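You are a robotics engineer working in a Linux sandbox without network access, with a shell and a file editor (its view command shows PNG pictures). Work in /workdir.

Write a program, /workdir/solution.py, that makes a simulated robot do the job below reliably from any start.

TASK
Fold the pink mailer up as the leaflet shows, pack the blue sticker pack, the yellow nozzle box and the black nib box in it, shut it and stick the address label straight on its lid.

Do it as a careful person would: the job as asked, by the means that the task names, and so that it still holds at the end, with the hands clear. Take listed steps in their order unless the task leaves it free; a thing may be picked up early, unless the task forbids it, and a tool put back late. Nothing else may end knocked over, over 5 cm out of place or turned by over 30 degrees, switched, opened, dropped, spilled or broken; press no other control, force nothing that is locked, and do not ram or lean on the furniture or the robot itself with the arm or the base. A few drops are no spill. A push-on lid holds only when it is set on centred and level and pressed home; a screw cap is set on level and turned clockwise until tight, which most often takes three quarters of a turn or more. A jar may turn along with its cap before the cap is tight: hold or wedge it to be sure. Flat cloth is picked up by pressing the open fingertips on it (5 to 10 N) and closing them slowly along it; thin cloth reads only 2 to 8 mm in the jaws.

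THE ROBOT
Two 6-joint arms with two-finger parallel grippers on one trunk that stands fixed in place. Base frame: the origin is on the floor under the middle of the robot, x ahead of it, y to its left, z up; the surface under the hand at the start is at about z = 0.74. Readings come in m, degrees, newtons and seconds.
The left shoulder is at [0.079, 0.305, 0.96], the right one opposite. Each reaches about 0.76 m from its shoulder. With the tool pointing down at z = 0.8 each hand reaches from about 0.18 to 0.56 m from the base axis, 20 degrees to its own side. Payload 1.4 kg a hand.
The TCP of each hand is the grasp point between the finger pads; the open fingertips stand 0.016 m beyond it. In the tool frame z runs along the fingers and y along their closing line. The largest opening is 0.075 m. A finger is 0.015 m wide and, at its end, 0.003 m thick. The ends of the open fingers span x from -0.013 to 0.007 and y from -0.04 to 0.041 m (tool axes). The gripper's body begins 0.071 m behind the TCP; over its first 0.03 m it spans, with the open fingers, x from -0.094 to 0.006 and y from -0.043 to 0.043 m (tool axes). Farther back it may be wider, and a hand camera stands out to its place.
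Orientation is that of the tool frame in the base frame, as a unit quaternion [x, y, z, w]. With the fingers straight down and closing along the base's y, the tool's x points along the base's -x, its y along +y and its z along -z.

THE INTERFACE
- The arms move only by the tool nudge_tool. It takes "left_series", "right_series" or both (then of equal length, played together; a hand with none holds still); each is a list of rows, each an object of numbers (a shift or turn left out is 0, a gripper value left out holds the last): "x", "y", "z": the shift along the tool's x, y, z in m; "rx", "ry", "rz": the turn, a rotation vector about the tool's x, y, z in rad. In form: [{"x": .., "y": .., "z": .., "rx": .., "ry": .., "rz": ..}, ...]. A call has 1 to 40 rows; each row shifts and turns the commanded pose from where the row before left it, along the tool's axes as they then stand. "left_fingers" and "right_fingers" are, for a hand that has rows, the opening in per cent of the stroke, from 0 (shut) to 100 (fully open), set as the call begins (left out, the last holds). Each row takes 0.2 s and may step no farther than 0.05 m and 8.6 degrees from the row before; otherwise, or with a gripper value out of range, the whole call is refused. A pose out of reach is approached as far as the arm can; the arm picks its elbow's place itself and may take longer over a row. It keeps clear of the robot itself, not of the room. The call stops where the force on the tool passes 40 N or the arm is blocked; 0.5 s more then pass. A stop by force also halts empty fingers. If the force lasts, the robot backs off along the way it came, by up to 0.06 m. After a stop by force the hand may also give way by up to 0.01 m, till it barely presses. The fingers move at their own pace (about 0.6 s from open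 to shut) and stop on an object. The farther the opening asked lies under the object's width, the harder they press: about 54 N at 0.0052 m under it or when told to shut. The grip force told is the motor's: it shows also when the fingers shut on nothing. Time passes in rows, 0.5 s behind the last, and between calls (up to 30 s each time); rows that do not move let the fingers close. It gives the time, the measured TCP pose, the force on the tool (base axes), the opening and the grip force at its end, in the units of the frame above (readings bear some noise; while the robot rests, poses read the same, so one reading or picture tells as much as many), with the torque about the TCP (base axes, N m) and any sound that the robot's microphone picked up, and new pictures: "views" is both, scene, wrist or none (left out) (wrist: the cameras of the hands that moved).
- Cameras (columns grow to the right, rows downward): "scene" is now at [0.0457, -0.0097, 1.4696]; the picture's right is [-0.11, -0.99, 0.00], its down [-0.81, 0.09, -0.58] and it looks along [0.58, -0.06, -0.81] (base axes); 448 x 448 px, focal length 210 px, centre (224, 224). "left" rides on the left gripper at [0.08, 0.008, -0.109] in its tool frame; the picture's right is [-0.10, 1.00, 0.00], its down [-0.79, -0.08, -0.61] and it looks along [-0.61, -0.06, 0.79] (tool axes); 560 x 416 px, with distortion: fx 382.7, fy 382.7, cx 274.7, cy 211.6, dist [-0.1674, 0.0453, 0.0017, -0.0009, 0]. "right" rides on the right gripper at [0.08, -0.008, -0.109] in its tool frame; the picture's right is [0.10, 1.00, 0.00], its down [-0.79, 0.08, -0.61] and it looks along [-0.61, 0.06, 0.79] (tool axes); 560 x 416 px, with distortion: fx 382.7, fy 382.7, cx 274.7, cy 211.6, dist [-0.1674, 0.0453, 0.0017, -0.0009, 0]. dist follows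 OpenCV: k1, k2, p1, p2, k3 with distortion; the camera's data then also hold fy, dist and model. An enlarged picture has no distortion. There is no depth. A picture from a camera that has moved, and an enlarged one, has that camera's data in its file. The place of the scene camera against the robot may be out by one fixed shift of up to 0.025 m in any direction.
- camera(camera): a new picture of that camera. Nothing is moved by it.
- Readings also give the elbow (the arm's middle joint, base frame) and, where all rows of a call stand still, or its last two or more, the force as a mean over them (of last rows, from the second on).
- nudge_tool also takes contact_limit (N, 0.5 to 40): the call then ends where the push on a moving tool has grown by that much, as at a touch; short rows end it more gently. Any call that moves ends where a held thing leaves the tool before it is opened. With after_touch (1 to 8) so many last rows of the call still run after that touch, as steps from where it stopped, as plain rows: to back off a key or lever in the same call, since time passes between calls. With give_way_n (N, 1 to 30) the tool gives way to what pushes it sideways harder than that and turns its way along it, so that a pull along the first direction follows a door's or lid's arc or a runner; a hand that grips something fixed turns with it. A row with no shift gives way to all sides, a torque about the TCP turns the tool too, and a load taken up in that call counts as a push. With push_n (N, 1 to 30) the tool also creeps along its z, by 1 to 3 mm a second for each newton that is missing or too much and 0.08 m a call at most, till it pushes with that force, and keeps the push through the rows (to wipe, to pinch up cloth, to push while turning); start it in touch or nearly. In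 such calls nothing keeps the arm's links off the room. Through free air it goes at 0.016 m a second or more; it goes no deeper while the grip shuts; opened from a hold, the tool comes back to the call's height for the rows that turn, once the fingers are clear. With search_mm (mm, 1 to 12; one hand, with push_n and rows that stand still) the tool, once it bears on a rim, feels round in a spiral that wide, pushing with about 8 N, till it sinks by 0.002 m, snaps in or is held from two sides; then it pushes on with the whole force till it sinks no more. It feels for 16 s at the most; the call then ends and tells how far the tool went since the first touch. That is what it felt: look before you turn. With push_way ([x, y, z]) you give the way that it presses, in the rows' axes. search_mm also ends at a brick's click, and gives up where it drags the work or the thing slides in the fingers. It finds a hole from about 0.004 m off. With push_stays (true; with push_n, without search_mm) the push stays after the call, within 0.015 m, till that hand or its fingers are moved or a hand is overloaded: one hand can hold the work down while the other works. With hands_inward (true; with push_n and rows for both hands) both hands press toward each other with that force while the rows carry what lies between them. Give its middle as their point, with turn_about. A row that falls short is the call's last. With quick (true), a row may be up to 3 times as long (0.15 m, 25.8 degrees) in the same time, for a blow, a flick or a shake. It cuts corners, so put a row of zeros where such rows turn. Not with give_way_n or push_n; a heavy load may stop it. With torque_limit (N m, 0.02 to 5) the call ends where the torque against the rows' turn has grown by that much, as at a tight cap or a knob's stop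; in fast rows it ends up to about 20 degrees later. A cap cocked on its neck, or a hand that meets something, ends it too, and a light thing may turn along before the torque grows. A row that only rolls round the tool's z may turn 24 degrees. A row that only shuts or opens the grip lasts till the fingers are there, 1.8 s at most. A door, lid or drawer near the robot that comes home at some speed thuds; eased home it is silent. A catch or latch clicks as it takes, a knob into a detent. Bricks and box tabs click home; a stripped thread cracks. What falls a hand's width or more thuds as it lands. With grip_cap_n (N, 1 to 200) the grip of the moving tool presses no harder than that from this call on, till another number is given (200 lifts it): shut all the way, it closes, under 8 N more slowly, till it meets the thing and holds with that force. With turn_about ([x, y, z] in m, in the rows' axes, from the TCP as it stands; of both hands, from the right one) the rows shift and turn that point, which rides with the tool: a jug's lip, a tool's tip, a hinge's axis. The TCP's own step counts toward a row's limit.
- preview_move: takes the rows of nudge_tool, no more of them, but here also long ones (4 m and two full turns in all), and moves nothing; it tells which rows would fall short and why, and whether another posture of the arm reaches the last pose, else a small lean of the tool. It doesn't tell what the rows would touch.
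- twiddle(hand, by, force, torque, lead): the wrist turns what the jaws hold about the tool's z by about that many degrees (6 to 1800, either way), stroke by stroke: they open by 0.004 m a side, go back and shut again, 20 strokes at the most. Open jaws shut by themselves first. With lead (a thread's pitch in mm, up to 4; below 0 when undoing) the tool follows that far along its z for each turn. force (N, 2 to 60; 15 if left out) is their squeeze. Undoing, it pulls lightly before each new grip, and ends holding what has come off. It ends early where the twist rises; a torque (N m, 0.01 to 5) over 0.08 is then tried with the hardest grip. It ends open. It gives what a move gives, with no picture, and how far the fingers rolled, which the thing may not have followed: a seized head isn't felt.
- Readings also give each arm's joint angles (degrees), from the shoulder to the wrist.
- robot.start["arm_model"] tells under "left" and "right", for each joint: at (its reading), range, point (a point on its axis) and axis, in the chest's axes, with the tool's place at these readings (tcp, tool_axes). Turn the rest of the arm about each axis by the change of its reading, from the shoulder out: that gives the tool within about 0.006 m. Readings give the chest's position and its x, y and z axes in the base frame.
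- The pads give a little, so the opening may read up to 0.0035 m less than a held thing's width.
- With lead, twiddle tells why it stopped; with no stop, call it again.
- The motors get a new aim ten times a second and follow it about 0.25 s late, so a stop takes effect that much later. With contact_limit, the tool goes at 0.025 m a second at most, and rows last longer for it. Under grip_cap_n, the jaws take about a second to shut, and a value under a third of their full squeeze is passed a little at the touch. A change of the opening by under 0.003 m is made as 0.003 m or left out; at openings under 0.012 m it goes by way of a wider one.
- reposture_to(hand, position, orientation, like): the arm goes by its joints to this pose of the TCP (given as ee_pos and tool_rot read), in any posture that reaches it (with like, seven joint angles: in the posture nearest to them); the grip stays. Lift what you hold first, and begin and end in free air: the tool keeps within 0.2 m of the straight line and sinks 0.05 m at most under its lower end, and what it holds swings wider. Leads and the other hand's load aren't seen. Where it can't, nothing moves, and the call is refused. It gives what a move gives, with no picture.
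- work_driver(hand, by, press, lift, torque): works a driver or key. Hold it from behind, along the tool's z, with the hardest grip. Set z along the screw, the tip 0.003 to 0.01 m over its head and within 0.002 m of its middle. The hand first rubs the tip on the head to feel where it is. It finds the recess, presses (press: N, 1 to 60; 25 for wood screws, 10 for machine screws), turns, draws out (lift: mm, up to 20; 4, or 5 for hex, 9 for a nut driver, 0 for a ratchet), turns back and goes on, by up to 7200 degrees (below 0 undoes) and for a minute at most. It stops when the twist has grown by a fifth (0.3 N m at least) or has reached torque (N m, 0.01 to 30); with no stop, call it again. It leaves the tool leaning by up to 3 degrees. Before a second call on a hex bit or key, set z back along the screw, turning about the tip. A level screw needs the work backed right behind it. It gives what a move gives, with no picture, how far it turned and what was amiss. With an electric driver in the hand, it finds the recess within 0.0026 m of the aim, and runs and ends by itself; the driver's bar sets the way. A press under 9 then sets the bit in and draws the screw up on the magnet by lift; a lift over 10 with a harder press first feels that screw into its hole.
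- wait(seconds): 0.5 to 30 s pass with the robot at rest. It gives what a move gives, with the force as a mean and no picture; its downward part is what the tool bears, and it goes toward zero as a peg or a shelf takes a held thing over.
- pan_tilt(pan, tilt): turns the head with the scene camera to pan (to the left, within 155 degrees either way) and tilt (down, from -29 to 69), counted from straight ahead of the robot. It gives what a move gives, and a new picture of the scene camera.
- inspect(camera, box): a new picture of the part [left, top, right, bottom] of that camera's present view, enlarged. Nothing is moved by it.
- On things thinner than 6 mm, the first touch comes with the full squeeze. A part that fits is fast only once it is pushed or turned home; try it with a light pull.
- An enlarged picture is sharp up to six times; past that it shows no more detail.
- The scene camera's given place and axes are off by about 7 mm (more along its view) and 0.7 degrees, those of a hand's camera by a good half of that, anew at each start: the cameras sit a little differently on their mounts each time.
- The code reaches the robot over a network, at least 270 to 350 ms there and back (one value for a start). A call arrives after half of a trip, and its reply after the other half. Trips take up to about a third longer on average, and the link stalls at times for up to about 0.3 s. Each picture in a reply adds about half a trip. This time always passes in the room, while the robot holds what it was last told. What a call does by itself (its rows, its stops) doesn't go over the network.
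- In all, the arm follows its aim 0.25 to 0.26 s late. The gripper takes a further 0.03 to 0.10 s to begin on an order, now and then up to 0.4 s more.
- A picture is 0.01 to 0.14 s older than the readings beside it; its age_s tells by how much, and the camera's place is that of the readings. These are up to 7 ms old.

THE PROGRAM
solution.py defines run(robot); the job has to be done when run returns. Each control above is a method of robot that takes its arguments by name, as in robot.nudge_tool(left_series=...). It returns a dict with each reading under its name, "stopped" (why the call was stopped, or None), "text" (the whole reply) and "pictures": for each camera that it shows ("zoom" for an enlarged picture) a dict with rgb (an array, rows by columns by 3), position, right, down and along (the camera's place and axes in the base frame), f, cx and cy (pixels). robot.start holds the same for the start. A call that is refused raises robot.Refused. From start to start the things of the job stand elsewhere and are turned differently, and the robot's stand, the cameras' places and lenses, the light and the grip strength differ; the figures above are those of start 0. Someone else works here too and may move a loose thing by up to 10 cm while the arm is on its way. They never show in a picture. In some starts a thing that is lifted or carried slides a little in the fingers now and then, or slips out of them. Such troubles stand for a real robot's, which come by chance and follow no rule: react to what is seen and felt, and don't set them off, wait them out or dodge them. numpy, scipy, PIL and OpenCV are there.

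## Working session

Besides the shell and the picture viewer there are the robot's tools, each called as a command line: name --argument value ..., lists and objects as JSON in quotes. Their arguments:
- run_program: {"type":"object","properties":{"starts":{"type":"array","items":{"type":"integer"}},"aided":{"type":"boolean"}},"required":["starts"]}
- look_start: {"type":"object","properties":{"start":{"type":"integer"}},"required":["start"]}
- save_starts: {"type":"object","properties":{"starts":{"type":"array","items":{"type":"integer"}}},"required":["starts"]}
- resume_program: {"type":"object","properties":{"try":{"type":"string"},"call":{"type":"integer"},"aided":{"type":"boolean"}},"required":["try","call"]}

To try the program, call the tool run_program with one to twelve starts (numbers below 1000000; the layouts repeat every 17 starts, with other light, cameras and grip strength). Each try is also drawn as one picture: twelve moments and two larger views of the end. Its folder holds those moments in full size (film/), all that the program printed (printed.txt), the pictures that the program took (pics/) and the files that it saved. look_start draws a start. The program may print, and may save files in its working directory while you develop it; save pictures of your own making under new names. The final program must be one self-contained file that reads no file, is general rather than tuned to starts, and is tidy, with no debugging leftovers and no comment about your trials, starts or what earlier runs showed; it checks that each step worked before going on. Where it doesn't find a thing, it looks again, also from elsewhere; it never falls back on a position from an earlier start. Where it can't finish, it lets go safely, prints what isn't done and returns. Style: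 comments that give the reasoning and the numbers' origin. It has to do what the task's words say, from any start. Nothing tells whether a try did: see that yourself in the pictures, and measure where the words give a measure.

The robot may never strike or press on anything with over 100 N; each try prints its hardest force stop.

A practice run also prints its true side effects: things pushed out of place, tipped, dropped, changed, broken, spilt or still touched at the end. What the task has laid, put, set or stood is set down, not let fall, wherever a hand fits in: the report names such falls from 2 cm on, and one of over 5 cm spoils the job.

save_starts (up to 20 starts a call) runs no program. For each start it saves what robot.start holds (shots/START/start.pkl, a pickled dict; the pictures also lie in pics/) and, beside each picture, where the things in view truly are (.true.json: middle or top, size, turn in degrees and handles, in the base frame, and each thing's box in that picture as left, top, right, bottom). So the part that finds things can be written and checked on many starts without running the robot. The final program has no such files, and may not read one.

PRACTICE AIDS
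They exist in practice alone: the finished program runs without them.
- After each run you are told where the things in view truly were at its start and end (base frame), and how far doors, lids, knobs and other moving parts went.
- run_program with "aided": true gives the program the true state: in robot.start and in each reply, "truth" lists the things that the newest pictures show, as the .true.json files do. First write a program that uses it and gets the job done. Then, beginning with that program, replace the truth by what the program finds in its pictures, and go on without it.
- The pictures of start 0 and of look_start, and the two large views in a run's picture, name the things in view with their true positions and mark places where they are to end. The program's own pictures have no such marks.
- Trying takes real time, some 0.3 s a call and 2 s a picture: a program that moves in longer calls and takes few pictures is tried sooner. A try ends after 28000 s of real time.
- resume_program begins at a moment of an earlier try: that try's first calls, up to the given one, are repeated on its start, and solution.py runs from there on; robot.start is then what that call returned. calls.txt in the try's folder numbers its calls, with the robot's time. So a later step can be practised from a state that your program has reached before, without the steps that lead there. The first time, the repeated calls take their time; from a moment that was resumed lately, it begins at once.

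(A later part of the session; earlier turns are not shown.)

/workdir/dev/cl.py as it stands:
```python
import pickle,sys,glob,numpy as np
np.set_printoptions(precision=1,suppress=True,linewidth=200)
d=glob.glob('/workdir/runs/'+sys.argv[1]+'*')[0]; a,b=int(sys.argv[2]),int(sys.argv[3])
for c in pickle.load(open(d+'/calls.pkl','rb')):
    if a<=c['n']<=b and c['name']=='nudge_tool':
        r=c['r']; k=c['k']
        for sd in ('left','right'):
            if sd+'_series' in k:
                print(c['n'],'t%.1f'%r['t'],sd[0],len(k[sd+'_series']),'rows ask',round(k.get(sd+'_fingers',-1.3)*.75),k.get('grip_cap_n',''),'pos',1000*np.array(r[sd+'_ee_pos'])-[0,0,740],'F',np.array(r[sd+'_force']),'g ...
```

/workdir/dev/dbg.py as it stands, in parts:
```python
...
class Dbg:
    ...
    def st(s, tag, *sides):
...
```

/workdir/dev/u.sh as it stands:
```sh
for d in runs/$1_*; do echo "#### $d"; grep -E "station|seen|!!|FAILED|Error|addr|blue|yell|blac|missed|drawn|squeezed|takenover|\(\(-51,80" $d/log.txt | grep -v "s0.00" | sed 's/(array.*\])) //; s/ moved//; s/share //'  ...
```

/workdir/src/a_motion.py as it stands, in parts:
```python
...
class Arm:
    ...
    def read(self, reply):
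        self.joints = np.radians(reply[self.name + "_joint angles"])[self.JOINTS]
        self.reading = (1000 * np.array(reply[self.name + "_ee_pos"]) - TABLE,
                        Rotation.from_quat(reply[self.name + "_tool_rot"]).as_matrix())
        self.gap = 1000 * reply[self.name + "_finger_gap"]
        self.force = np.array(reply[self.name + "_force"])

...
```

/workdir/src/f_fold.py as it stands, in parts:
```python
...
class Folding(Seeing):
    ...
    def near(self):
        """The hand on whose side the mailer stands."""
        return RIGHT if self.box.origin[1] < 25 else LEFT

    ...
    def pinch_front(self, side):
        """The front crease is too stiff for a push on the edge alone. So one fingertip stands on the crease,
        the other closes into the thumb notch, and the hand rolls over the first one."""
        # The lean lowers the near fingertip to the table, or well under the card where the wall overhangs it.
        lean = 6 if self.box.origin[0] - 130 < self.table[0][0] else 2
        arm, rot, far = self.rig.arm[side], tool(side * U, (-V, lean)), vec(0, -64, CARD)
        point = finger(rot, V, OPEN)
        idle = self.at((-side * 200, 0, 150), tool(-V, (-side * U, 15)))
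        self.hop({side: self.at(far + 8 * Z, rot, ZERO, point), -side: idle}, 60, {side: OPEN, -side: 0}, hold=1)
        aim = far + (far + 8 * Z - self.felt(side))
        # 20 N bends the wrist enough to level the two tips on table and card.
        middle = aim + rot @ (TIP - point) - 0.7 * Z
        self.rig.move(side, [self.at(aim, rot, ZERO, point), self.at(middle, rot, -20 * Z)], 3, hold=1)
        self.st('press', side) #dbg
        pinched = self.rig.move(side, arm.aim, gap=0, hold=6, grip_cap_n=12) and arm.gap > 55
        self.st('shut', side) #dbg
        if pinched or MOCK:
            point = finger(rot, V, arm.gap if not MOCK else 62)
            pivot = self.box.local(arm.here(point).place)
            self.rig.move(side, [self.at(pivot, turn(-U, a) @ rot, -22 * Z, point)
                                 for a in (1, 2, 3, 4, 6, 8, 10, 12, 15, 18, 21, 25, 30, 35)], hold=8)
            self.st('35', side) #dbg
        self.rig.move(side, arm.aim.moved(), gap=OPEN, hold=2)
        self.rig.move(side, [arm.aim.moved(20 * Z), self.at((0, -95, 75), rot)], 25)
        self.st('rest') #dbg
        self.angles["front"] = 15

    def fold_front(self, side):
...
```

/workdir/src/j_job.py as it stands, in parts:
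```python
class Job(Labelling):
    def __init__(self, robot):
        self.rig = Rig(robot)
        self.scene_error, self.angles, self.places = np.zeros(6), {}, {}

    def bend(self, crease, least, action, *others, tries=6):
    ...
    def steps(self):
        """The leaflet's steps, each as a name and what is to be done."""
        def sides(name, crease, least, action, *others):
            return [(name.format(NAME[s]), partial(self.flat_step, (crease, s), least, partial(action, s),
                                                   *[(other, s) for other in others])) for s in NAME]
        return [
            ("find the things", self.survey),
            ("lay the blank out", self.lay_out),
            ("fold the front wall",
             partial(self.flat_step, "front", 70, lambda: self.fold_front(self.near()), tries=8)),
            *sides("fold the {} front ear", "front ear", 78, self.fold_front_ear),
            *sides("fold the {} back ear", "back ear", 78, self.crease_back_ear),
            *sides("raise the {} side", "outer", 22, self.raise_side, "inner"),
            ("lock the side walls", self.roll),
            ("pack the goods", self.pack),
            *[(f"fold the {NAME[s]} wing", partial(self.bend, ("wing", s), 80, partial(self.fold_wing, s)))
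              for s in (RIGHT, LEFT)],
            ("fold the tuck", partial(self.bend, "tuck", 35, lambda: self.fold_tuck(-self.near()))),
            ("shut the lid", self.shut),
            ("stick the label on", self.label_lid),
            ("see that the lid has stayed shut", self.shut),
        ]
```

```bash
cd /workdir && python3 dev/cl.py 077_start271 24 76 2>&1 | cut -c1-200; grep -n "front\|press\|shut\|35" runs/077_start271/log.txt | head -40 | cut -c1-200
```

```text
24 t48.9 l 2 rows ask -1  pos [374.4   8.1  18.5] F [-4.7  6.   8.9] gap 0.0 G 40.3 q [37. 48. 90. 33. 83. 35.] 
24 t48.9 r 2 rows ask -1  pos [ 348.  -290.5   19.2] F [5.3 0.9 8.2] gap 0.0 G 36.2 q [ -4.  24. 132.  12.  77.  -8.] 
25 t51.3 l 7 rows ask -1  pos [373.9   7.8  49. ] F [-4.   2.8  0.3] gap 0.0 G 40.8 q [37. 42. 92. 35. 82. 36.] 
25 t51.3 r 7 rows ask -1  pos [ 347.2 -290.5   49.8] F [ 0.5  1.  -2.7] gap 0.0 G 37.0 q [ -4.  20. 129.  22.  77.  -8.] 
26 t55.3 l 16 rows ask -1  pos [234.9 517.1 244.4] F [0.4 1.2 1.5] gap 0.0 G 40.5 q [-46.  -1. 104.  68.  87. -47.] 
26 t55.3 r 16 rows ask -1  pos [ 247.2 -532.6  249.9] F [-0.5  1.3 -2. ] gap 0.0 G 36.7 q [-45.  -2. 105.  62.  90. -49.] 
28 t60.9 l 17 rows ask 0  pos [360.3  72.7 169. ] F [-3.   1.2 -0.3] gap 0.0 G 41.0 q [27. 28. 88. 59. 74. 29.] 
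28 t60.9 r 17 rows ask 75  pos [ 268.  -129.5   28. ] F [-0.5 -1.   2. ] gap 75.0 G 0.0 q [ 47.  21. 134.  20.  91. -48.] 
29 t63.6 r 9 rows ask -1  pos [ 267.9 -129.3   18.7] F [-2.1  0.7 23.3] gap 75.0 G 0.1 q [ 48.  23. 134.  18.  92. -48.] 
30 t70.7 r 7 rows ask 0 12 pos [ 268.4 -129.    18.9] F [-1.9  1.8 20.4] gap 65.3 G 8.7 q [ 48.  23. 134.  18.  92. -48.] 
31 t76.2 r 22 rows ask -1  pos [ 298.2 -126.5   14.2] F [4.2 0.5 4.9] gap 7.8 G 0.0 q [ 35.  46. 100.  56.  74. -67.] 
32 t78.5 r 7 rows ask 75  pos [ 274.8 -133.8   32.3] F [-1.6  0.   1.5] gap 74.7 G 0.1 q [ 35.  45.  99.  63.  72. -65.] 
33 t80.5 r 6 rows ask -1  pos [ 274.1 -129.8   92.1] F [ 2.3  2.3 -0.4] gap 75.0 G 0.0 q [ 46.  12. 127.  36.  91. -50.] 
34 t84.4 l 15 rows ask -1  pos [235.1 516.2 243.8] F [-1.7 -0.9 -0.4] gap 0.0 G 40.2 q [-46.  -1. 104.  68.  87. -46.] 
34 t84.4 r 15 rows ask -1  pos [ 246.1 -533.   249.4] F [-1.5  0.6 -2.6] gap 75.0 G 0.0 q [-45.  -3. 105.  62.  90. -49.] 
36 t90.0 l 17 rows ask 0  pos [355.8  70.4 170.1] F [-2.   0.5 -0.5] gap 0.0 G 40.6 q [28. 27. 89. 59. 74. 30.] 
36 t90.0 r 17 rows ask 75  pos [ 264.  -130.2   28.3] F [-0.4 -0.4  1.5] gap 75.0 G 0.0 q [ 48.  21. 135.  20.  91. -48.] 
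37 t92.7 r 9 rows ask -1  pos [ 263.3 -130.3   18.9] F [-3.2  2.2 24.8] gap 74.7 G 0.0 q [ 48.  23. 135.  17.  92. -48.] 
38 t94.4 r 7 rows ask 0 12 pos [ 266.5 -130.8   20.6] F [1.6 2.7 4.7] gap 65.8 G 0.0 q [ 48.  22. 135.  17.  92. -48.] stopped in row 1 (right hand): the force on the tool passed 
39 t96.1 r 3 rows ask 75  pos [ 265.1 -131.6   20.1] F [-1.1  2.   8.3] gap 74.5 G 0.1 q [ 48.  22. 135.  17.  92. -48.] 
40 t97.7 r 4 rows ask -1  pos [ 269.8 -130.6   89.5] F [ 0.3  1.9 -3.1] gap 74.7 G 0.0 q [ 47.  11. 129.  35.  92. -49.] 
41 t98.8 l 1 rows ask -1  pos [355.8  70.2 170.2] F [-0.7  0.1  0. ] gap 0.0 G 41.3 q [28. 27. 89. 59. 74. 30.] 
43 t100.9 r 1 rows ask -1  pos [ 270.3 -131.1  134.6] F [-0.5  0.5 -2.3] gap 74.7 G 0.1 q [ 47.   6. 123.  46.  92. -50.] 
45 t105.9 l 15 rows ask -1  pos [235.6 515.5 242.9] F [-2.2 -2.3 -1.8] gap 0.0 G 40.6 q [-46.  -1. 104.  68.  88. -46.] 
45 t105.9 r 15 rows ask -1  pos [ 246.3 -533.3  249.9] F [ 1.8 -3.6  2. ] gap 74.7 G 0.2 q [-45.  -3. 106.  62.  90. -50.] 
47 t111.5 l 17 rows ask 0  pos [356.4  69.7 166.5] F [-2.6  1.2 -0.6] gap 0.0 G 40.4 q [28. 28. 89. 58. 74. 30.] 
47 t111.5 r 17 rows ask 75  pos [ 264.7 -130.7   28.5] F [-0.9 -1.2  0.5] gap 74.7 G 0.0 q [ 48.  21. 135.  19.  92. -48.] 
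48 t114.2 r 9 rows ask -1  pos [ 263.1 -131.7   18.2] F [-1.   0.4 27.2] gap 74.5 G 0.0 q [ 48.  23. 135.  17.  92. -48.] 
49 t121.2 r 7 rows ask 0 12 pos [ 263.9 -131.    18.4] F [-2.1  0.8 26.6] gap 64.2 G 8.2 q [ 48.  23. 135.  17.  92. -48.] 
50 t127.3 r 22 rows ask -1  pos [ 293.4 -127.8   14.1] F [ 1.9 -0.1  5.8] gap 6.7 G 0.0 q [ 35.  45. 101.  55.  74. -67.] 
51 t129.6 r 7 rows ask 75  pos [ 268.9 -133.9   32.4] F [1.4 2.2 2.7] gap 74.7 G 0.1 q [ 36.  45. 100.  62.  72. -65.] 
52 t131.6 r 6 rows ask -1  pos [ 270.4 -130.4   91.9] F [ 3.1  2.4 -0.8] gap 75.0 G 0.2 q [ 47.  11. 128.  36.  92. -49.] 
53 t135.6 l 15 rows ask -1  pos [235.8 516.5 242.1] F [-4.  -3.  -2.5] gap 0.0 G 40.5 q [-46.  -1. 104.  67.  87. -47.] 
53 t135.6 r 15 rows ask -1  pos [ 246.5 -533.1  250.1] F [-1.6  0.1 -1.4] gap 75.0 G 0.0 q [-45.  -3. 106.  62.  90. -49.] 
55 t141.2 l 17 rows ask 0  pos [348.8  69.6 166.4] F [-2.1  0.2  0.9] gap 0.0 G 40.7 q [28. 26. 92. 57. 74. 31.] 
55 t141.2 r 17 rows ask 75  pos [ 257.8 -131.    27.8] F [-0.8 -0.4  1.4] gap 75.0 G 0.1 q [ 49.  20. 136.  19.  92. -47.] 
56 t143.9 r 9 rows ask -1  pos [ 257.4 -130.7   18.7] F [-3.   0.  25.6] gap 74.7 G 0.1 q [ 49.  22. 136.  17.  92. -47.] 
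57 t147.0 r 7 rows ask 0 12 pos [ 259.5 -131.6   20.4] F [1.5 3.  5.2] gap 65.1 G 1.4 q [ 49.  22. 136.  17.  93. -47.] stopped in row 1 (right hand): the force on the tool passed 
58 t148.7 r 3 rows ask 75  pos [ 257.9 -132.1   20.3] F [-1.   2.7  5.8] gap 75.0 G 0.1 q [ 49.  22. 136.  18.  92. -47.] 
59 t150.6 r 4 rows ask -1  pos [ 264.2 -131.6   90.3] F [ 1.   3.  -1.1] gap 75.0 G 0.0 q [ 47.  10. 130.  35.  91. -48.] 
60 t151.6 l 1 rows ask -1  pos [348.5  70.1 166. ] F [ 0.6 -0.2 -0.3] gap 0.0 G 40.7 q [28. 26. 92. 57. 74. 31.] 
62 t153.8 r 1 rows ask -1  pos [ 264.8 -131.9  134.9] F [-0.5  0.4 -1.8] gap 75.0 G 0.0 q [ 47.   5. 124.  46.  91. -49.] 
64 t158.8 l 15 rows ask -1  pos [235.2 516.8 243. ] F [-0.4  0.   0.2] gap 0.0 G 40.6 q [-46.  -0. 104.  68.  87. -46.] 
64 t158.8 r 15 rows ask -1  pos [ 246.4 -532.4  250. ] F [-1.5  1.1 -2.6] gap 75.0 G 0.0 q [-45.  -3. 106.  62.  90. -49.] 
66 t164.3 l 17 rows ask 0  pos [350.6  69.1 167.4] F [0.  0.5 0. ] gap 0.0 G 40.6 q [28. 26. 91. 58. 75. 30.] 
66 t164.3 r 17 rows ask 75  pos [ 257.7 -131.7   26.8] F [-0.5 -0.7  0.3] gap 75.0 G 0.0 q [ 49.  20. 136.  18.  92. -47.] 
67 t166.8 r 8 rows ask -1  pos [ 257.1 -131.8   19.1] F [-2.5 -0.7 23.1] gap 75.0 G 0.0 q [ 49.  22. 136.  17.  92. -47.] 
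68 t173.8 r 7 rows ask 0 12 pos [ 257.5 -132.1   19.1] F [-0.3  1.4 22.3] gap 64.2 G 8.4 q [ 49.  22. 136.  17.  92. -47.] 
69 t179.1 r 22 rows ask -1  pos [ 273.1 -136.3   25.8] F [-2.4 -1.7 17.7] gap 60.5 G 8.3 q [ 36.  44. 103.  58.  74. -65.] 
70 t181.4 r 7 rows ask 75  pos [ 266.1 -137.6   31.8] F [-2.6 -1.7  2.6] gap 74.3 G 0.1 q [ 36.  44. 102.  61.  73. -65.] 
71 t183.5 r 6 rows ask -1  pos [ 264.1 -131.2   92.9] F [ 3.5  2.4 -1.7] gap 74.5 G 0.0 q [ 48.  10. 130.  36.  91. -49.] 
72 t187.3 l 15 rows ask -1  pos [235.6 516.6 242.9] F [-1.3 -1.2 -1.4] gap 0.0 G 40.6 q [-46.  -1. 104.  68.  87. -46.] 
72 t187.3 r 15 rows ask -1  pos [ 246.4 -532.5  249.7] F [-2.4  1.9 -2.2] gap 74.5 G 0.0 q [-45.  -3. 106.  62.  90. -50.] 
74 t196.3 l 32 rows ask 0  pos [ 388.6 -121.4   26.7] F [-0.7  0.4  1.6] gap 0.0 G 40.8 q [40. 62. 72. 24. 58. 46.] 
74 t196.3 r 32 rows ask 64  pos [ 246.9 -220.8   75.6] F [-1.3 -0.6  1.7] gap 63.0 G 0.0 q [ 11. -14. 159.  21.  60. -85.] 
75 t197.9 l 3 rows ask -1  pos [ 387.2 -120.3   16.4] F [-1.9  2.5  7.6] gap 0.0 G 41.0 q [40. 63. 72. 23. 58. 46.] 
76 t199.8 l 5 rows ask -1  pos [ 384.2 -116.5   10.4] F [-0.3  0.4 21.8] gap 0.0 G 40.3 q [40. 63. 72. 23. 58. 46.] 
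14:[29]press r(1,-101,1.6)F(-1,-2,23)g75 
15:[30]shut r(1,-101,1.7)F(-2,-2,20)g65 
16:[31]35 r(-6,-51,-9.7)F(-0,4,5)g8 
18:[35]look 
19:    seen [ 364. -142.] y1.9 moved [ 1. -4.] share 0.90 front:1
20:[37]press r(0,-103,1.7)F(-2,-3,25)g75 
22:[38]shut r(1,-99,3.3)F(-3,2,5)g66 
25:    seen [ 364. -143.] y1.9 moved [1. 0.] share 0.90 front:1
26:[48]press r(1,-103,1.1)F(-0,-1,27)g74 
27:[49]shut r(-0,-102,1.2)F(-1,-2,27)g64 
28:[50]35 r(-7,-53,-9.5)F(0,2,6)g7 
31:    seen [ 358. -143.] y1.9 moved [-0. -6.] share 0.90 front:5
32:[56]press r(-0,-102,1.7)F(-0,-3,26)g75 
34:[57]shut r(1,-100,3.3)F(-3,2,5)g65 
37:    seen [ 358. -144.] y1.9 moved [ 1. -0.] share 0.89 front:4
38:[67]press r(0,-102,2.0)F(1,-3,23)g75 
39:[68]shut r(0,-102,2.0)F(-1,-0,22)g64 
40:[69]35 r(2,-69,2.2)F(2,-2,18)g60 
43:    seen [ 355. -144.] y1.9 moved [ 0. -2.] share 0.88 front:14
52:    seen [ 355. -144.] y2.0 moved [ 0. -0.] share 0.84 front:81
53:== fold the front wall: call 86 t=227
59:    seen [ 359. -146.] y1.9 moved [2. 3.] share 0.84 front earL:95
60:== fold the left front ear: call 97 t=255
66:    seen [ 362. -143.] y2.2 moved [-2.  4.] share 0.85 front earR:95
67:== fold the right front ear: call 108 t=283
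75:[121]128 l(-74,93,35.0)F(-4,-5,2)g64 r(37,43,1.7)F(-0,2,17)g0 
116:    seen [ 363. -145.] y2.4 moved [-0.  0.] share 0.75 outerR:35 innerR:29
123:[192]swung r(97,35,46.5)F(-0,2,3)g2 
229:== shut the lid: call 334 t=824
237:[352]laid l(20,-22,86.6)F(-0,0,2)g0 
238:[354]held l(20,-22,86.5)F(0,1,2)g0 r(84,45,72.8)F(1,2,12)g0 
239:[356]open l(19,-62,85.8)F(3,2,-2)g16 r(84,45,72.9)F(1,1,12)g0 
240:[357]left r(84,45,72.8)F(2,0,12)g0 
246:== see that the lid has stayed shut: call 362 t=895
```

```bash
cd /workdir && for d in runs/0[5-7]*; do if [ -f $d/log.txt ]; then s=$(grep -h "^station" $d/log.txt | head -1 | tr -s ' '); l=$(grep -hE "^\[[0-9]+\](press|shut|35) " $d/log.txt | sed -E 's/^\[[0-9]+\]//' | tr '\n' ' '); if [ -n "$l" ]; then echo "$d $s"; echo "     $l" | fold -w 240; fi; fi; done | tail -90
```

```text
runs/050_start9 
     shut r(2,-15,145.1)F(3,-6,-1)g0 lid=56 tuck=44 |3,-5 y0 t0 
runs/051_start9 
     shut r(-0,-15,144.9)F(-2,-0,0)g0 lid=56 tuck=45 |4,-4 y-1 t0 
runs/052_start9 
     shut r(2,-28,135.2)F(-0,-1,-2)g62 lid=32 tuck=97 |4,-88 y-1 t29 
runs/055_start7 station (array([ 272., -700.]), array([1068., 552.])) [ 366. -106. 0.] 0
     press r(1,-101,0.8)F(-1,-2,20)g75  shut r(0,-98,0.7)F(-1,-3,19)g67  35 r(0,-65,1.9)F(-3,1,20)g59 fW=37 press r(2,-102,0.9)F(-0,-3,19)g74  shut r(1,-100,1.0)F(1,-1,17)g70  35 r(1,-65,2.3)F(0,0,23)g66 fW=49 
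runs/055_start9 station (array([ 200., -636.]), array([988., 604.])) [366. -64. 0.] 0
     press r(-0,-100,0.6)F(1,-1,24)g75  shut r(-0,-100,0.7)F(0,-2,22)g63  |-0,-3 y-1 t0 35 r(2,-67,2.2)F(2,-6,11)g59 fW=36 |-0,-2 y-1 t0 
runs/063_start35 station (array([ 180., -552.]), array([964., 712.])) [366. 2. 0.] 0
     press r(2,-103,2.5)F(-3,1,22)g75  shut r(2,-104,2.4)F(-1,-2,23)g61  |0,-5 y0 t0 35 r(1,-72,4.5)F(-3,1,22)g59 fW=34 |0,-5 y0 t0 
runs/063_start60 station (array([ 196., -636.]), array([996., 616.])) [366. -58. 0.] 0
     press r(0,-102,1.9)F(-2,-1,20)g74  shut r(-0,-101,1.8)F(-1,-3,21)g63  |0,-4 y-0 t0 35 r(1,-69,2.4)F(1,-1,18)g58 fW=35 |0,-3 y-0 t0 
runs/067_start27 station (array([ 220., -596.]), array([1028., 664.])) [374. -40. 0.] 0
     press r(1,-101,0.4)F(-3,-1,22)g74  shut r(1,-101,0.5)F(0,-3,21)g62  |1,-3 y0 t0 35 r(1,-69,2.1)F(-2,-1,21)g59 fW=34 |1,-3 y0 t0 
runs/067_start35 station (array([ 180., -556.]), array([964., 708.])) [366. 2. 0.] 0
     press r(1,-103,1.6)F(-1,-3,26)g75  shut r(1,-103,1.8)F(-2,-4,25)g57  |1,-5 y-0 t0 35 r(0,-73,5.5)F(-1,0,25)g57 fW=34 |1,-5 y-0 t0 
runs/068_start21 station (array([ 308., -588.]), array([1112., 660.])) [390. 2. 0.] 0
     press r(2,-102,1.1)F(-3,-2,20)g75  shut r(1,-98,0.6)F(-1,-1,19)g66  35 r(2,-64,1.5)F(-1,-0,20)g59 fW=34 
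runs/068_start23 station (array([ 176., -752.]), array([944., 496.])) [ 366. -172. 0.] 4
     press r(1,-102,1.0)F(0,-1,20)g75  shut r(1,-102,0.8)F(-2,-1,21)g61  |0,-4 y0 t0 35 r(2,-69,2.2)F(-0,-2,17)g59 fW=34 |0,-4 y0 t0 
runs/070_start201 station (array([ 264., -600.]), array([1060., 652.])) [366. 2. 0.] 0
     press r(2,-102,1.5)F(-2,-4,23)g75  shut r(1,-98,1.3)F(-3,-1,21)g65  35 r(-1,-52,-7.4)F(-3,9,13)g16  |0,-4 y0 t0 press r(1,-103,1.6)F(-1,-7,25)g74  shut r(1,-98,1.1)F(-3,-2,24)g64  35 r(-1,-51,-7.3)F(1,3,13)g17  |0,-2 y0 t0 press r(1,-1
03,2.0)F(0,-5,23)g74  shut r(0,-98,1.4)F(-2,-2,21)g64  35 r(-2,-55,-7.0)F(4,-1,14)g20 fW=4 |0,-4 y-0 t0 press r(2,-102,2.1)F(-0,-4,20)g75  shut r(2,-101,1.8)F(-2,-3,22)g72  35 r(4,-64,2.3)F(0,-0,22)g67 fW=37 |1,2 y-0 t0 press r(2,-102,1.6)F
(-0,-5,22)g75  shut r(2,-100,1.4)F(-1,-5,23)g69  35 r(3,-65,2.3)F(0,-0,23)g64 fW=50 press r(2,-103,1.6)F(0,-5,23)g74  shut r(2,-96,1.3)F(0,-3,21)g60 fW=28 35 r(3,-65,2.6)F(-4,2,22)g56 fW=67 press r(3,-102,1.7)F(1,-4,23)g74  shut r(1,-85,1.5
)F(0,-0,19)g32 fW=56 |0,-1 y-0 t0 
runs/070_start209 station (array([ 212., -704.]), array([1036., 564.])) [366. -82. 0.] 0
     press r(-1,-103,2.3)F(-3,2,17)g75  shut r(-1,-102,2.3)F(-2,-1,19)g59  |1,-2 y-0 t0 35 r(-0,-70,3.7)F(-3,2,25)g59 fW=35 |1,-2 y-0 t0 
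runs/071_start218 station (array([ 264., -604.]), array([1052., 640.])) [366. 2. 0.] 0
     press r(1,-103,-1.4)F(-2,-6,25)g75  shut r(1,-99,-1.7)F(-1,-2,23)g65  35 r(1,-66,3.2)F(-4,2,21)g61 fW=36 
runs/071_start226 station (array([ 212., -704.]), array([1024., 552.])) [366. -82. 0.] 0
     press r(0,-103,1.9)F(-1,1,25)g75  shut r(1,-104,1.8)F(-3,0,24)g69  35 r(2,-67,3.5)F(-3,1,24)g67 fW=34 
runs/073_start249 station (array([ 216., -552.]), array([1028., 708.])) [370. 50. 0.] 0
     press l(-0,-102,1.6)F(1,0,24)g74  shut l(-1,-102,1.6)F(2,0,23)g70  35 l(-1,-66,2.7)F(1,-1,20)g67  
runs/073_start254 station (array([ 216., -760.]), array([996., 488.])) [ 370. -142. 0.] 0
     press r(0,-102,1.2)F(-2,-0,23)g75  shut r(0,-102,1.0)F(-2,-2,24)g60  35 r(1,-70,2.8)F(-0,-1,19)g58  
runs/074_start253 station (array([ 216., -688.]), array([1004., 548.])) [370. -82. 0.] 0
     press r(1,-103,1.1)F(-2,2,22)g75  shut r(0,-102,1.1)F(-1,-2,23)g59  35 r(0,-71,3.7)F(-1,-1,20)g59  
runs/074_start257 station (array([ 184., -700.]), array([964., 552.])) [370. -70. 0.] 0
     press r(2,-104,0.6)F(-3,1,25)g74  shut r(1,-103,0.5)F(-1,-3,24)g63  35 r(1,-70,1.3)F(-0,-1,21)g58  
runs/076_start246 station (array([ 272., -664.]), array([1072., 592.])) [366. -16. 0.] 4
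     press r(1,-102,-1.9)F(-2,-7,29)g74  shut r(1,-101,-1.1)F(-1,-7,28)g71  35 r(3,-65,3.8)F(-2,1,24)g67 fW=33 
runs/076_start250 station (array([ 216., -608.]), array([1028., 652.])) [370. -4. 0.] -4
     press r(0,-102,1.6)F(1,-0,22)g75  shut r(1,-102,1.6)F(0,-1,21)g60  |0,-4 y1 t0 35 r(1,-71,3.7)F(-2,1,20)g59 fW=34 |0,-4 y1 t0 
runs/077_start255 station (array([ 212., -660.]), array([1008., 592.])) [366. -52. 0.] 0
     press r(1,-102,3.5)F(0,-4,28)g75  shut r(2,-101,3.0)F(-1,-1,26)g62  35 r(1,-67,4.7)F(-0,-2,22)g59  
runs/077_start271 station (array([ 210., -752.]), array([1000., 496.])) [ 366. -142. 0.] 0
     press r(1,-101,1.6)F(-1,-2,23)g75  shut r(1,-101,1.7)F(-2,-2,20)g65  35 r(-6,-51,-9.7)F(-0,4,5)g8  press r(0,-103,1.7)F(-2,-3,25)g75  shut r(1,-99,3.3)F(-3,2,5)g66  press r(1,-103,1.1)F(-0,-1,27)g74  shut r(-0,-102,1.2)F(-1,-2,27)g64  
35 r(-7,-53,-9.5)F(0,2,6)g7  press r(-0,-102,1.7)F(-0,-3,26)g75  shut r(1,-100,3.3)F(-3,2,5)g65  press r(0,-102,2.0)F(1,-3,23)g75  shut r(0,-102,2.0)F(-1,-0,22)g64  35 r(2,-69,2.2)F(2,-2,18)g60  
```

```bash
cd /workdir && python3 - <<'E'
import re
p='src/f_fold.py'; s=open(p).read()
s=s.replace("""        lean = 6 if self.box.origin[0] - 130 < self.table[0][0] else 2
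""","""        # The hand's tilt is known to a degree or two only, so after a slip off the edge the next pinch leans more.
        lean = (6 if self.box.origin[0] - 130 < self.table[0][0] else 2) + 1.2 * (self.slips % 3)
""")
s=s.replace("""            self.st('35', side) #dbg
""","""            self.st('35', side) #dbg
            self.slips += arm.gap < 45
""")
open(p,'w').write(s)
p='src/j_job.py'; s=open(p).read()
s=s.replace("""        self.scene_error, self.angles, self.places = np.zeros(6), {}, {}
""","""        self.scene_error, self.angles, self.places, self.slips = np.zeros(6), {}, {}, 0
""")
s=s.replace("self.fold_front(self.near()), tries=8)","self.fold_front(self.near()), tries=12)")
open(p,'w').write(s)
E
grep -n "scene_error, self.angles\|scene_error" dev/*.py | head; ./b.sh x5 && Q=1 python3 dev/mock.py 7 376,-106,0 | tail -3
```

```text
dev/dbg.py:69:        print('gauge', s.box.origin - f.origin, round(dy, 1), 'scene', s.scene_error[:3], np.degrees(s.scene_error[3:]))
dev/g3.py:8:    e=scene_error(pics); o=[]; t0=time.process_time()
dev/g3.py:23:    pics,st=pickle.load(open(f'runs/054_start{n}/keep.pkl','rb')); v=View(pics[0]['pic']); v.shift_by(scene_error(pics),v.place)
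dev/g4.py:5:    pics,st=pickle.load(open(f'runs/054_start{n}/keep.pkl','rb')); e=scene_error(pics); row=[]
dev/g5.py:6:        pics,st=pickle.load(open(f'runs/054_start{n}/keep.pkl','rb')); v=View(pics[0]['pic']); v.shift_by(scene_error(pics),v.place); r=pics[0]['r']
dev/pd.py:10:def scene_error(pics):
dev/pd.py:21:        if st['t']<1: err[n]=scene_error(pics); ang={}
dev/t201.py:5:    v=View([p for p in pics if p['n']==n][0]['pic']); v.shift_by(d['scene_error'],v.place); return v
dev/x4.py:5:    j=Job(robot); j.use_prior(); j.scene_error=np.zeros(6); j.box=Frame(400,0,0); j.spy.ang={}
   hard [ -0.  -21.9  86.8] 2.5 [ 0.6  0.2 -0.2] 0.1
see that the lid has stayed shut
time 688
```

run_program --starts '[261,263]'

```text
start 261: the program ran to its end; ended at 487 s after 204 calls; force stops 8, the hardest at 48 N; side effects: none; picture: runs/078_start261/film.png
truly, at the start (base frame, m): pink mailer middle [0.387, -0.163, 0.741], turned -116.0 degrees; blue sticker pack middle [0.4, -0.515, 0.756], turned 98.0 degrees; pink mailer inside top [0.391, -0.165, 0.743], turned -116.0 degrees; yellow nozzle box middle [0.316, -0.528, 0.756], turned 98.0 degrees; black nib box middle [0.485, -0.503, 0.756], turned 98.0 degrees; address label middle [0.352, 0.213, 0.815], turned -103.0 degrees; pink mailer left front ear middle [0.355, -0.004, 0.741], turned to -0.0 degrees (shut 90.0, open 0.0); pink mailer front wall middle [0.298, -0.12, 0.741], turned to 0.0 degrees (shut 90.0, open 0.0); pink mailer left outer wall middle [0.448, -0.038, 0.741], turned to 0.0 degrees (shut 90.0, open 0.0); pink mailer left wall top middle [0.465, -0.003, 0.741], turned to 0.0 degrees (shut 90.0, open 0.0); label feeder middle [0.389, 0.205, 0.777], turned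 -103.0 degrees; pink mailer left inner wall middle [0.481, 0.032, 0.741], turned to 0.0 degrees (shut 90.0, open 0.0); order goods board middle [0.4, -0.515, 0.744], turned 98.0 degrees; pink mailer right front ear middle [0.243, -0.236, 0.741], turned to -0.0 degrees (shut 90.0, open 0.0); pink mailer left back ear middle [0.532, -0.09, 0.741], turned to 0.0 degrees (shut 90.0, open 0.0); pink mailer right inner wall middle [0.293, -0.357, 0.741], turned to 0.0 degrees (shut 90.0, open 0.0)
truly, at the end (base frame, m): pink mailer middle [0.393, -0.165, 0.756], turned -89.0 degrees; blue sticker pack middle [0.4, -0.515, 0.756], turned 98.0 degrees; pink mailer inside top [0.397, -0.165, 0.756], turned -89.0 degrees; yellow nozzle box middle [0.316, -0.528, 0.756], turned 98.0 degrees; black nib box middle [0.485, -0.503, 0.756], turned 98.0 degrees; address label middle [0.352, 0.213, 0.815], turned -103.0 degrees; order goods board middle [0.4, -0.515, 0.744], turned 98.0 degrees; pink mailer right inner wall middle [0.415, -0.342, 0.836], turned to 18.0 degrees (shut 90.0, open 0.0); pink mailer right wall top middle [0.407, -0.325, 0.803], turned to 7.0 degrees (shut 90.0, open 0.0); pink mailer right front ear middle [0.363, -0.263, 0.802], turned to 96.1 degrees (shut 90.0, open 0.0); pink mailer right outer wall middle [0.401, -0.296, 0.778], turned to 40.2 degrees (shut 90.0, open 0.0); pink mailer front wall middle [0.332, -0.167, 0.805], turned to 80.5 degrees (shut 90.0, open 0.0); label feeder middle [0.389, 0.205, 0.777], turned -103.0 degrees; pink mailer right back ear middle [0.491, -0.264, 0.77], turned to 87.9 degrees (shut 90.0, open 0.0)
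truly, parts that move: pink mailer left front ear turns from 90 (shut) to 0 (open) degrees: -0 at the start, -7.2 to 172 on the way, 92.5 at the end; pink mailer front wall turns from 90 (shut) to 0 (open) degrees: 0 at the start, 0 to 138.5 on the way, 80.5 at the end; pink mailer left outer wall turns from 90 (shut) to 0 (open) degrees: 0 at the start, 0 to 85.2 on the way, 35.3 at the end; pink mailer left wall top turns from 90 (shut) to 0 (open) degrees: 0 at the start, 0 to 43.7 on the way, 19.4 at the end; pink mailer left inner wall turns from 90 (shut) to 0 (open) degrees: 0 at the start, 0 to 23.2 on the way, 9 at the end; pink mailer right front ear turns from 90 (shut) to 0 (open) degrees: -0 at the start, -7.2 to 172 on the way, 96.1 at the end; pink mailer left back ear turns from 90 (shut) to 0 (open) degrees: 0 at the start, 0 to 172 on the way, 92.5 at the end; pink mailer right inner wall turns from 90 (shut) to 0 (open) degrees: 0 at the start, 0 to 37.7 on the way, 18 at the end

start 263: the program ran to its end; ended at 1041 s after 422 calls; force stops 1, the hardest at 40 N; side effects: none; picture: runs/078_start263/film.png
truly, at the start (base frame, m): pink mailer middle [0.434, -0.065, 0.741], turned -124.0 degrees; blue sticker pack middle [0.483, -0.454, 0.756], turned 150.0 degrees; pink mailer inside top [0.437, -0.068, 0.743], turned -124.0 degrees; yellow nozzle box middle [0.441, -0.528, 0.756], turned 150.0 degrees; black nib box middle [0.525, -0.38, 0.756], turned 150.0 degrees; address label middle [0.472, 0.309, 0.815], turned -88.0 degrees; label feeder middle [0.51, 0.311, 0.777], turned -88.0 degrees; order goods board middle [0.483, -0.454, 0.744], turned 150.0 degrees; pink mailer left front ear middle [0.423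, 0.096, 0.741], turned to -0.0 degrees (shut 90.0, open 0.0); pink mailer left inner wall middle [0.554, 0.115, 0.741], turned to 0.0 degrees (shut 90.0, open 0.0); pink mailer right inner wall middle [0.314, -0.245, 0.741], turned to 0.0 degrees (shut 90.0, open 0.0); pink mailer left wall top middle [0.532, 0.083, 0.741], turned to 0.0 degrees (shut 90.0, open 0.0); pink mailer left outer wall middle [0.511, 0.05, 0.741], turned to 0.0 degrees (shut 90.0, open 0.0); pink mailer front wall middle [0.351, -0.01, 0.741], turned to 0.0 degrees (shut 90.0, open 0.0)
truly, at the end (base frame, m): address label middle [0.446, 0.283, 0.784], turned -88.0 degrees; order goods board middle [0.483, -0.454, 0.744], turned 150.0 degrees; label feeder middle [0.511, 0.311, 0.777], turned -88.0 degrees
truly, parts that move: pink mailer left front ear turns from 90 (shut) to 0 (open) degrees: -0 at the start, -5.4 to 172 on the way, 89.6 at the end; pink mailer left inner wall turns from 90 (shut) to 0 (open) degrees: 0 at the start, -0.1 to 127.8 on the way, 89.6 at the end; pink mailer right inner wall turns from 90 (shut) to 0 (open) degrees: 0 at the start, 0 to 109.3 on the way, 86.2 at the end; pink mailer left wall top turns from 90 (shut) to 0 (open) degrees: 0 at the start, 0 to 91 on the way, 89.8 at the end; pink mailer left outer wall turns from 90 (shut) to 0 (open) degrees: 0 at the start, 0 to 90.4 on the way, 89.6 at the end; pink mailer front wall turns from 90 (shut) to 0 (open) degrees: 0 at the start, 0 to 137.6 on the way, 89.4 at the end; pink mailer right wall top turns from 90 (shut) to 0 (open) degrees: 0 at the start, 0 to 98.3 on the way, 93.3 at the end; pink mailer right back ear turns from 90 (shut) to 0 (open) degrees: 0 at the start, 0 to 172 on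 the way, 89.6 at the end
```

```bash
cd /workdir; bash dev/u.sh 078 | fold -w 220 | head -120; tail -5 runs/078_start261/printed.txt; tail -5 runs/078_start263/printed.txt
```

```text
#### runs/078_start261
 [14] addr [339. 210.] -13 s0.81 | [16] blue [ 390. -517.] 98 s0.98 | [18] yell [ 306. -530.] 99 s0.95 | [20] blac [ 474. -505.] 99 s0.93 |station [ 366. -172. 0.] 4| seen [ 365. -170.] y2.2 [-2. -1.] 0.89| seen [ 362. -
171.] y2.4 [ 0. -4.] 0.89 front:10| seen [ 362. -171.] y2.6 [1. 0.] 0.82 front:81| seen [ 368. -174.] y1.9 [3. 6.] 0.85 front earL:98| seen [ 377. -173.] y1.4 [-1. 9.] 0.83 front earR:98| !! 72 left short: row 15 (row 15
: the arm can't take that pose from this posture; short by 0.006 m| !! 78 stopped in row 15 (left hand): the force on the tool passed its limit at 48 N | seen [ 377. -173.] y1.3 [0. 0.] 0.81 back earL:95| seen [ 378. -17
4.] y1.3 [1. 1.] 0.79 back earR:92| seen [ 378. -174.] y1.3 [0. 0.] 0.78 outerL:38 innerL:25| seen [ 378. -173.] y1.3 [-0. -0.] 0.76 outerR:43 innerR:21| !! 152 stopped in row 1 (left hand): the force on the tool passed 
its limit at 40 N | !! 154 stopped in row 3 (left hand): the force on the tool passed its limit at 40 N | seen [ 379. -174.] y1.5 [1. 1.] 0.44 back:0| !! 166 stopped in row 4 (left hand): the force on the tool passed its
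 limit at 40 N | !! 169 stopped in row 4 (left hand): the force on the tool passed its limit at 40 N | !! 170 stopped in row 1 (left hand): the force on the tool passed its limit at 40 N | seen [ 383. -176.] y2.3 [1. 4.]
 0.41 back:1| !! 189 stopped in row 4 (left hand): the force on the tool passed its limit at 40 N | !! 190 stopped in row 1 (left hand): the force on the tool passed its limit at 40 N | seen [ 382. -170.] y1.5 [-6. -0.] 
0.42 back:-1|FAILED the back wall's ears cannot be taken
#### runs/078_start263
 [14] addr [484. 298.] 2 s0.86 | [16] blue [ 484. -462.] 150 s0.98 | [18] yell [ 441. -536.] 149 s0.92 | [20] blac [ 526. -390.] 150 s0.68 |station [366. -16. 0.] 4| seen [378. -3.] y-6.0 [-12. 13.] 0.87| seen [373. -12.
] y-0.5 [-4. 7.] 0.90| seen [370. -14.] y1.2 [-2. 4.] 0.88| seen [370. -14.] y1.3 [ 0. -0.] 0.87 front:13| seen [371. -14.] y1.8 [1. 1.] 0.85 front:80| seen [372. -16.] y1.6 [2. 1.] 0.85 front earL:94| seen [374. -14.] y
1.7 [-1. 3.] 0.85 front earR:95| seen [374. -14.] y1.6 [-0. -0.] 0.84 back earL:95| seen [375. -14.] y1.7 [0. 0.] 0.80 back earR:95| seen [375. -14.] y1.7 [-0. 0.] 0.81 outerL:0 innerL:0| seen [375. -14.] y1.7 [-0. 0.] 0
.77 outerL:0 innerL:0| !! 166 stopped in row 6 (left hand): the force on the tool passed its limit at 40 N | seen [375. -12.] y1.6 [-2. 1.] 0.81 outerL:0 innerL:-0| seen [376. -14.] y1.6 [1. 0.] 0.77 outerL:35 innerL:24|
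 seen [376. -14.] y1.5 [-0. -0.] 0.56 outerR:43 innerR:113| !! 235 stopped in row 3 (left hand): the held thing left the tool; the commanded pose is now the m|[238]squeezed l(-106,26,32.4)F(-7,-3,6)g9 r(100,27,40.2)F(-1,
1,8)g2 | !! 241 stopped in row 8 (left hand): the held thing left the tool; the commanded pose is now the m| !! 244 heard: click, click|[258]squeezed r(104,30,35.1)F(9,-4,10)g9 l(-100,-36,78.1)F(-1,-2,18)g9 | !! 261 hear
d: click, click| seen [416. 4.] y-0.9 [-4. 6.] 0.65| [272] blue [ 484. -462.] 150 s0.98 | [275] blue [ 482. -468.] 150 s0.96 | seen [419. 5.] y-1.1 [-1. 3.] 0.64| [285] blue [421. 52.] -1 s0.84 | [287] yell [ 441. -536.]
 149 s0.93 | [290] yell [ 438. -542.] 150 s0.85 | seen [419. 5.] y-1.1 [-0. -0.] 0.68| [300] yell [421. -4.] -1 s0.92 | [300] blac [449. 58.] -91 s0.23 | [302] blac [ 526. -390.] 150 s0.71 | [305] blac [ 526. -394.] 150 
s0.66 | seen [418. 4.] y-0.6 [ 1. -0.] 0.64| [315] blac [420. -57.] -1 s0.72 | seen [419. 4.] y-0.7 [0. 1.] 0.63 wingR:97| seen [422. 3.] y-1.0 [1. 3.] 0.64 wingL:97| seen [422. 3.] y-1.1 [0. 1.] 0.70 tuck:49|[359]((-51,
80,13,5),([1.8,-4.4,-1.9])) r(-2,-48,81.9)F(0,-2,6)g62 l(-0,66,54.4)F(-1,3,-1)g0 |[360]takenover r(-1,5,98.7)F(1,-1,4)g75 l(-0,69,55.8)F(0,3,0)g0 | seen [412. -1.] y-1.6 [ 4. -8.] 0.72 lid:94 tuck:84| [367] addr [444. 26
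4.] 21 s0.41 | [368] addr [328. 382.] -57 s0.01 | [369] addr [414. 387.] 87 s0.04 | [371] addr [529. 408.] 87 s0.26 | [371] addr [620. 304.] -1 s0.18 | [371] addr [494. 140.] 79 s0.19 | [373] addr [569. 138.] -3 s0.23 | 
[373] addr [552. 412.] -87 s0.22 | [373] addr [570. 160.] -2 s0.21 | [375] addr [715. 574.] 40 s0.40 | [376] addr [ 466. -560.] -2 s0.33 | [377] addr [742. 482.] 74 s0.26 | [379] addr [620. -96.] -21 s0.49 | [380] addr [
 606. -116.] -15 s0.15 | [384] addr [ 478. -260.] 64 s0.10 | [385] addr [ 600. -206.] 78 s0.08 | [386] addr [ 490. -228.] 63 s0.04 | [388] addr [663. 42.] 87 s0.42 | [388] addr [ 644. -170.] 82 s0.37 | [388] addr [662. 1
5.] 87 s0.40 | [390] addr [499. -12.] 80 s0.24 | [390] addr [ 486. -236.] 85 s0.32 | [390] addr [ 490. -152.] 87 s0.28 | [392] addr [716. 576.] 42 s0.40 | [393] addr [ 470. -560.] -2 s0.34 | [394] addr [742. 482.] 74 s0.
26 | [396] addr [616. -96.] -21 s0.50 | [397] addr [636. -76.] -30 s0.20 | [401] addr [ 478. -260.] 63 s0.10 | [402] addr [ 600. -204.] 78 s0.08 | [403] addr [ 491. -226.] 65 s0.04 | [405] addr [662. 34.] 87 s0.41 | [405
] addr [ 644. -171.] 81 s0.36 | [405] addr [660. -0.] 87 s0.39 | [407] addr [ 486. -152.] 87 s0.28 | [407] addr [504. -6.] 87 s0.23 | [407] addr [ 482. -232.] 85 s0.31 | [409] addr [715. 574.] 40 s0.40 | [410] addr [ 475
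. -560.] -1 s0.34 | [411] addr [742. 482.] 74 s0.26 | [413] addr [618. -94.] -22 s0.49 | [414] addr [638. -74.] -31 s0.20 | [418] addr [ 479. -258.] 57 s0.10 | [419] addr [ 599. -210.] 79 s0.07 | [420] addr [503. 3.] 87 
s0.21 | [422] addr [ 609. -176.] 83 s0.50 |FAILED the label is out of reach
```

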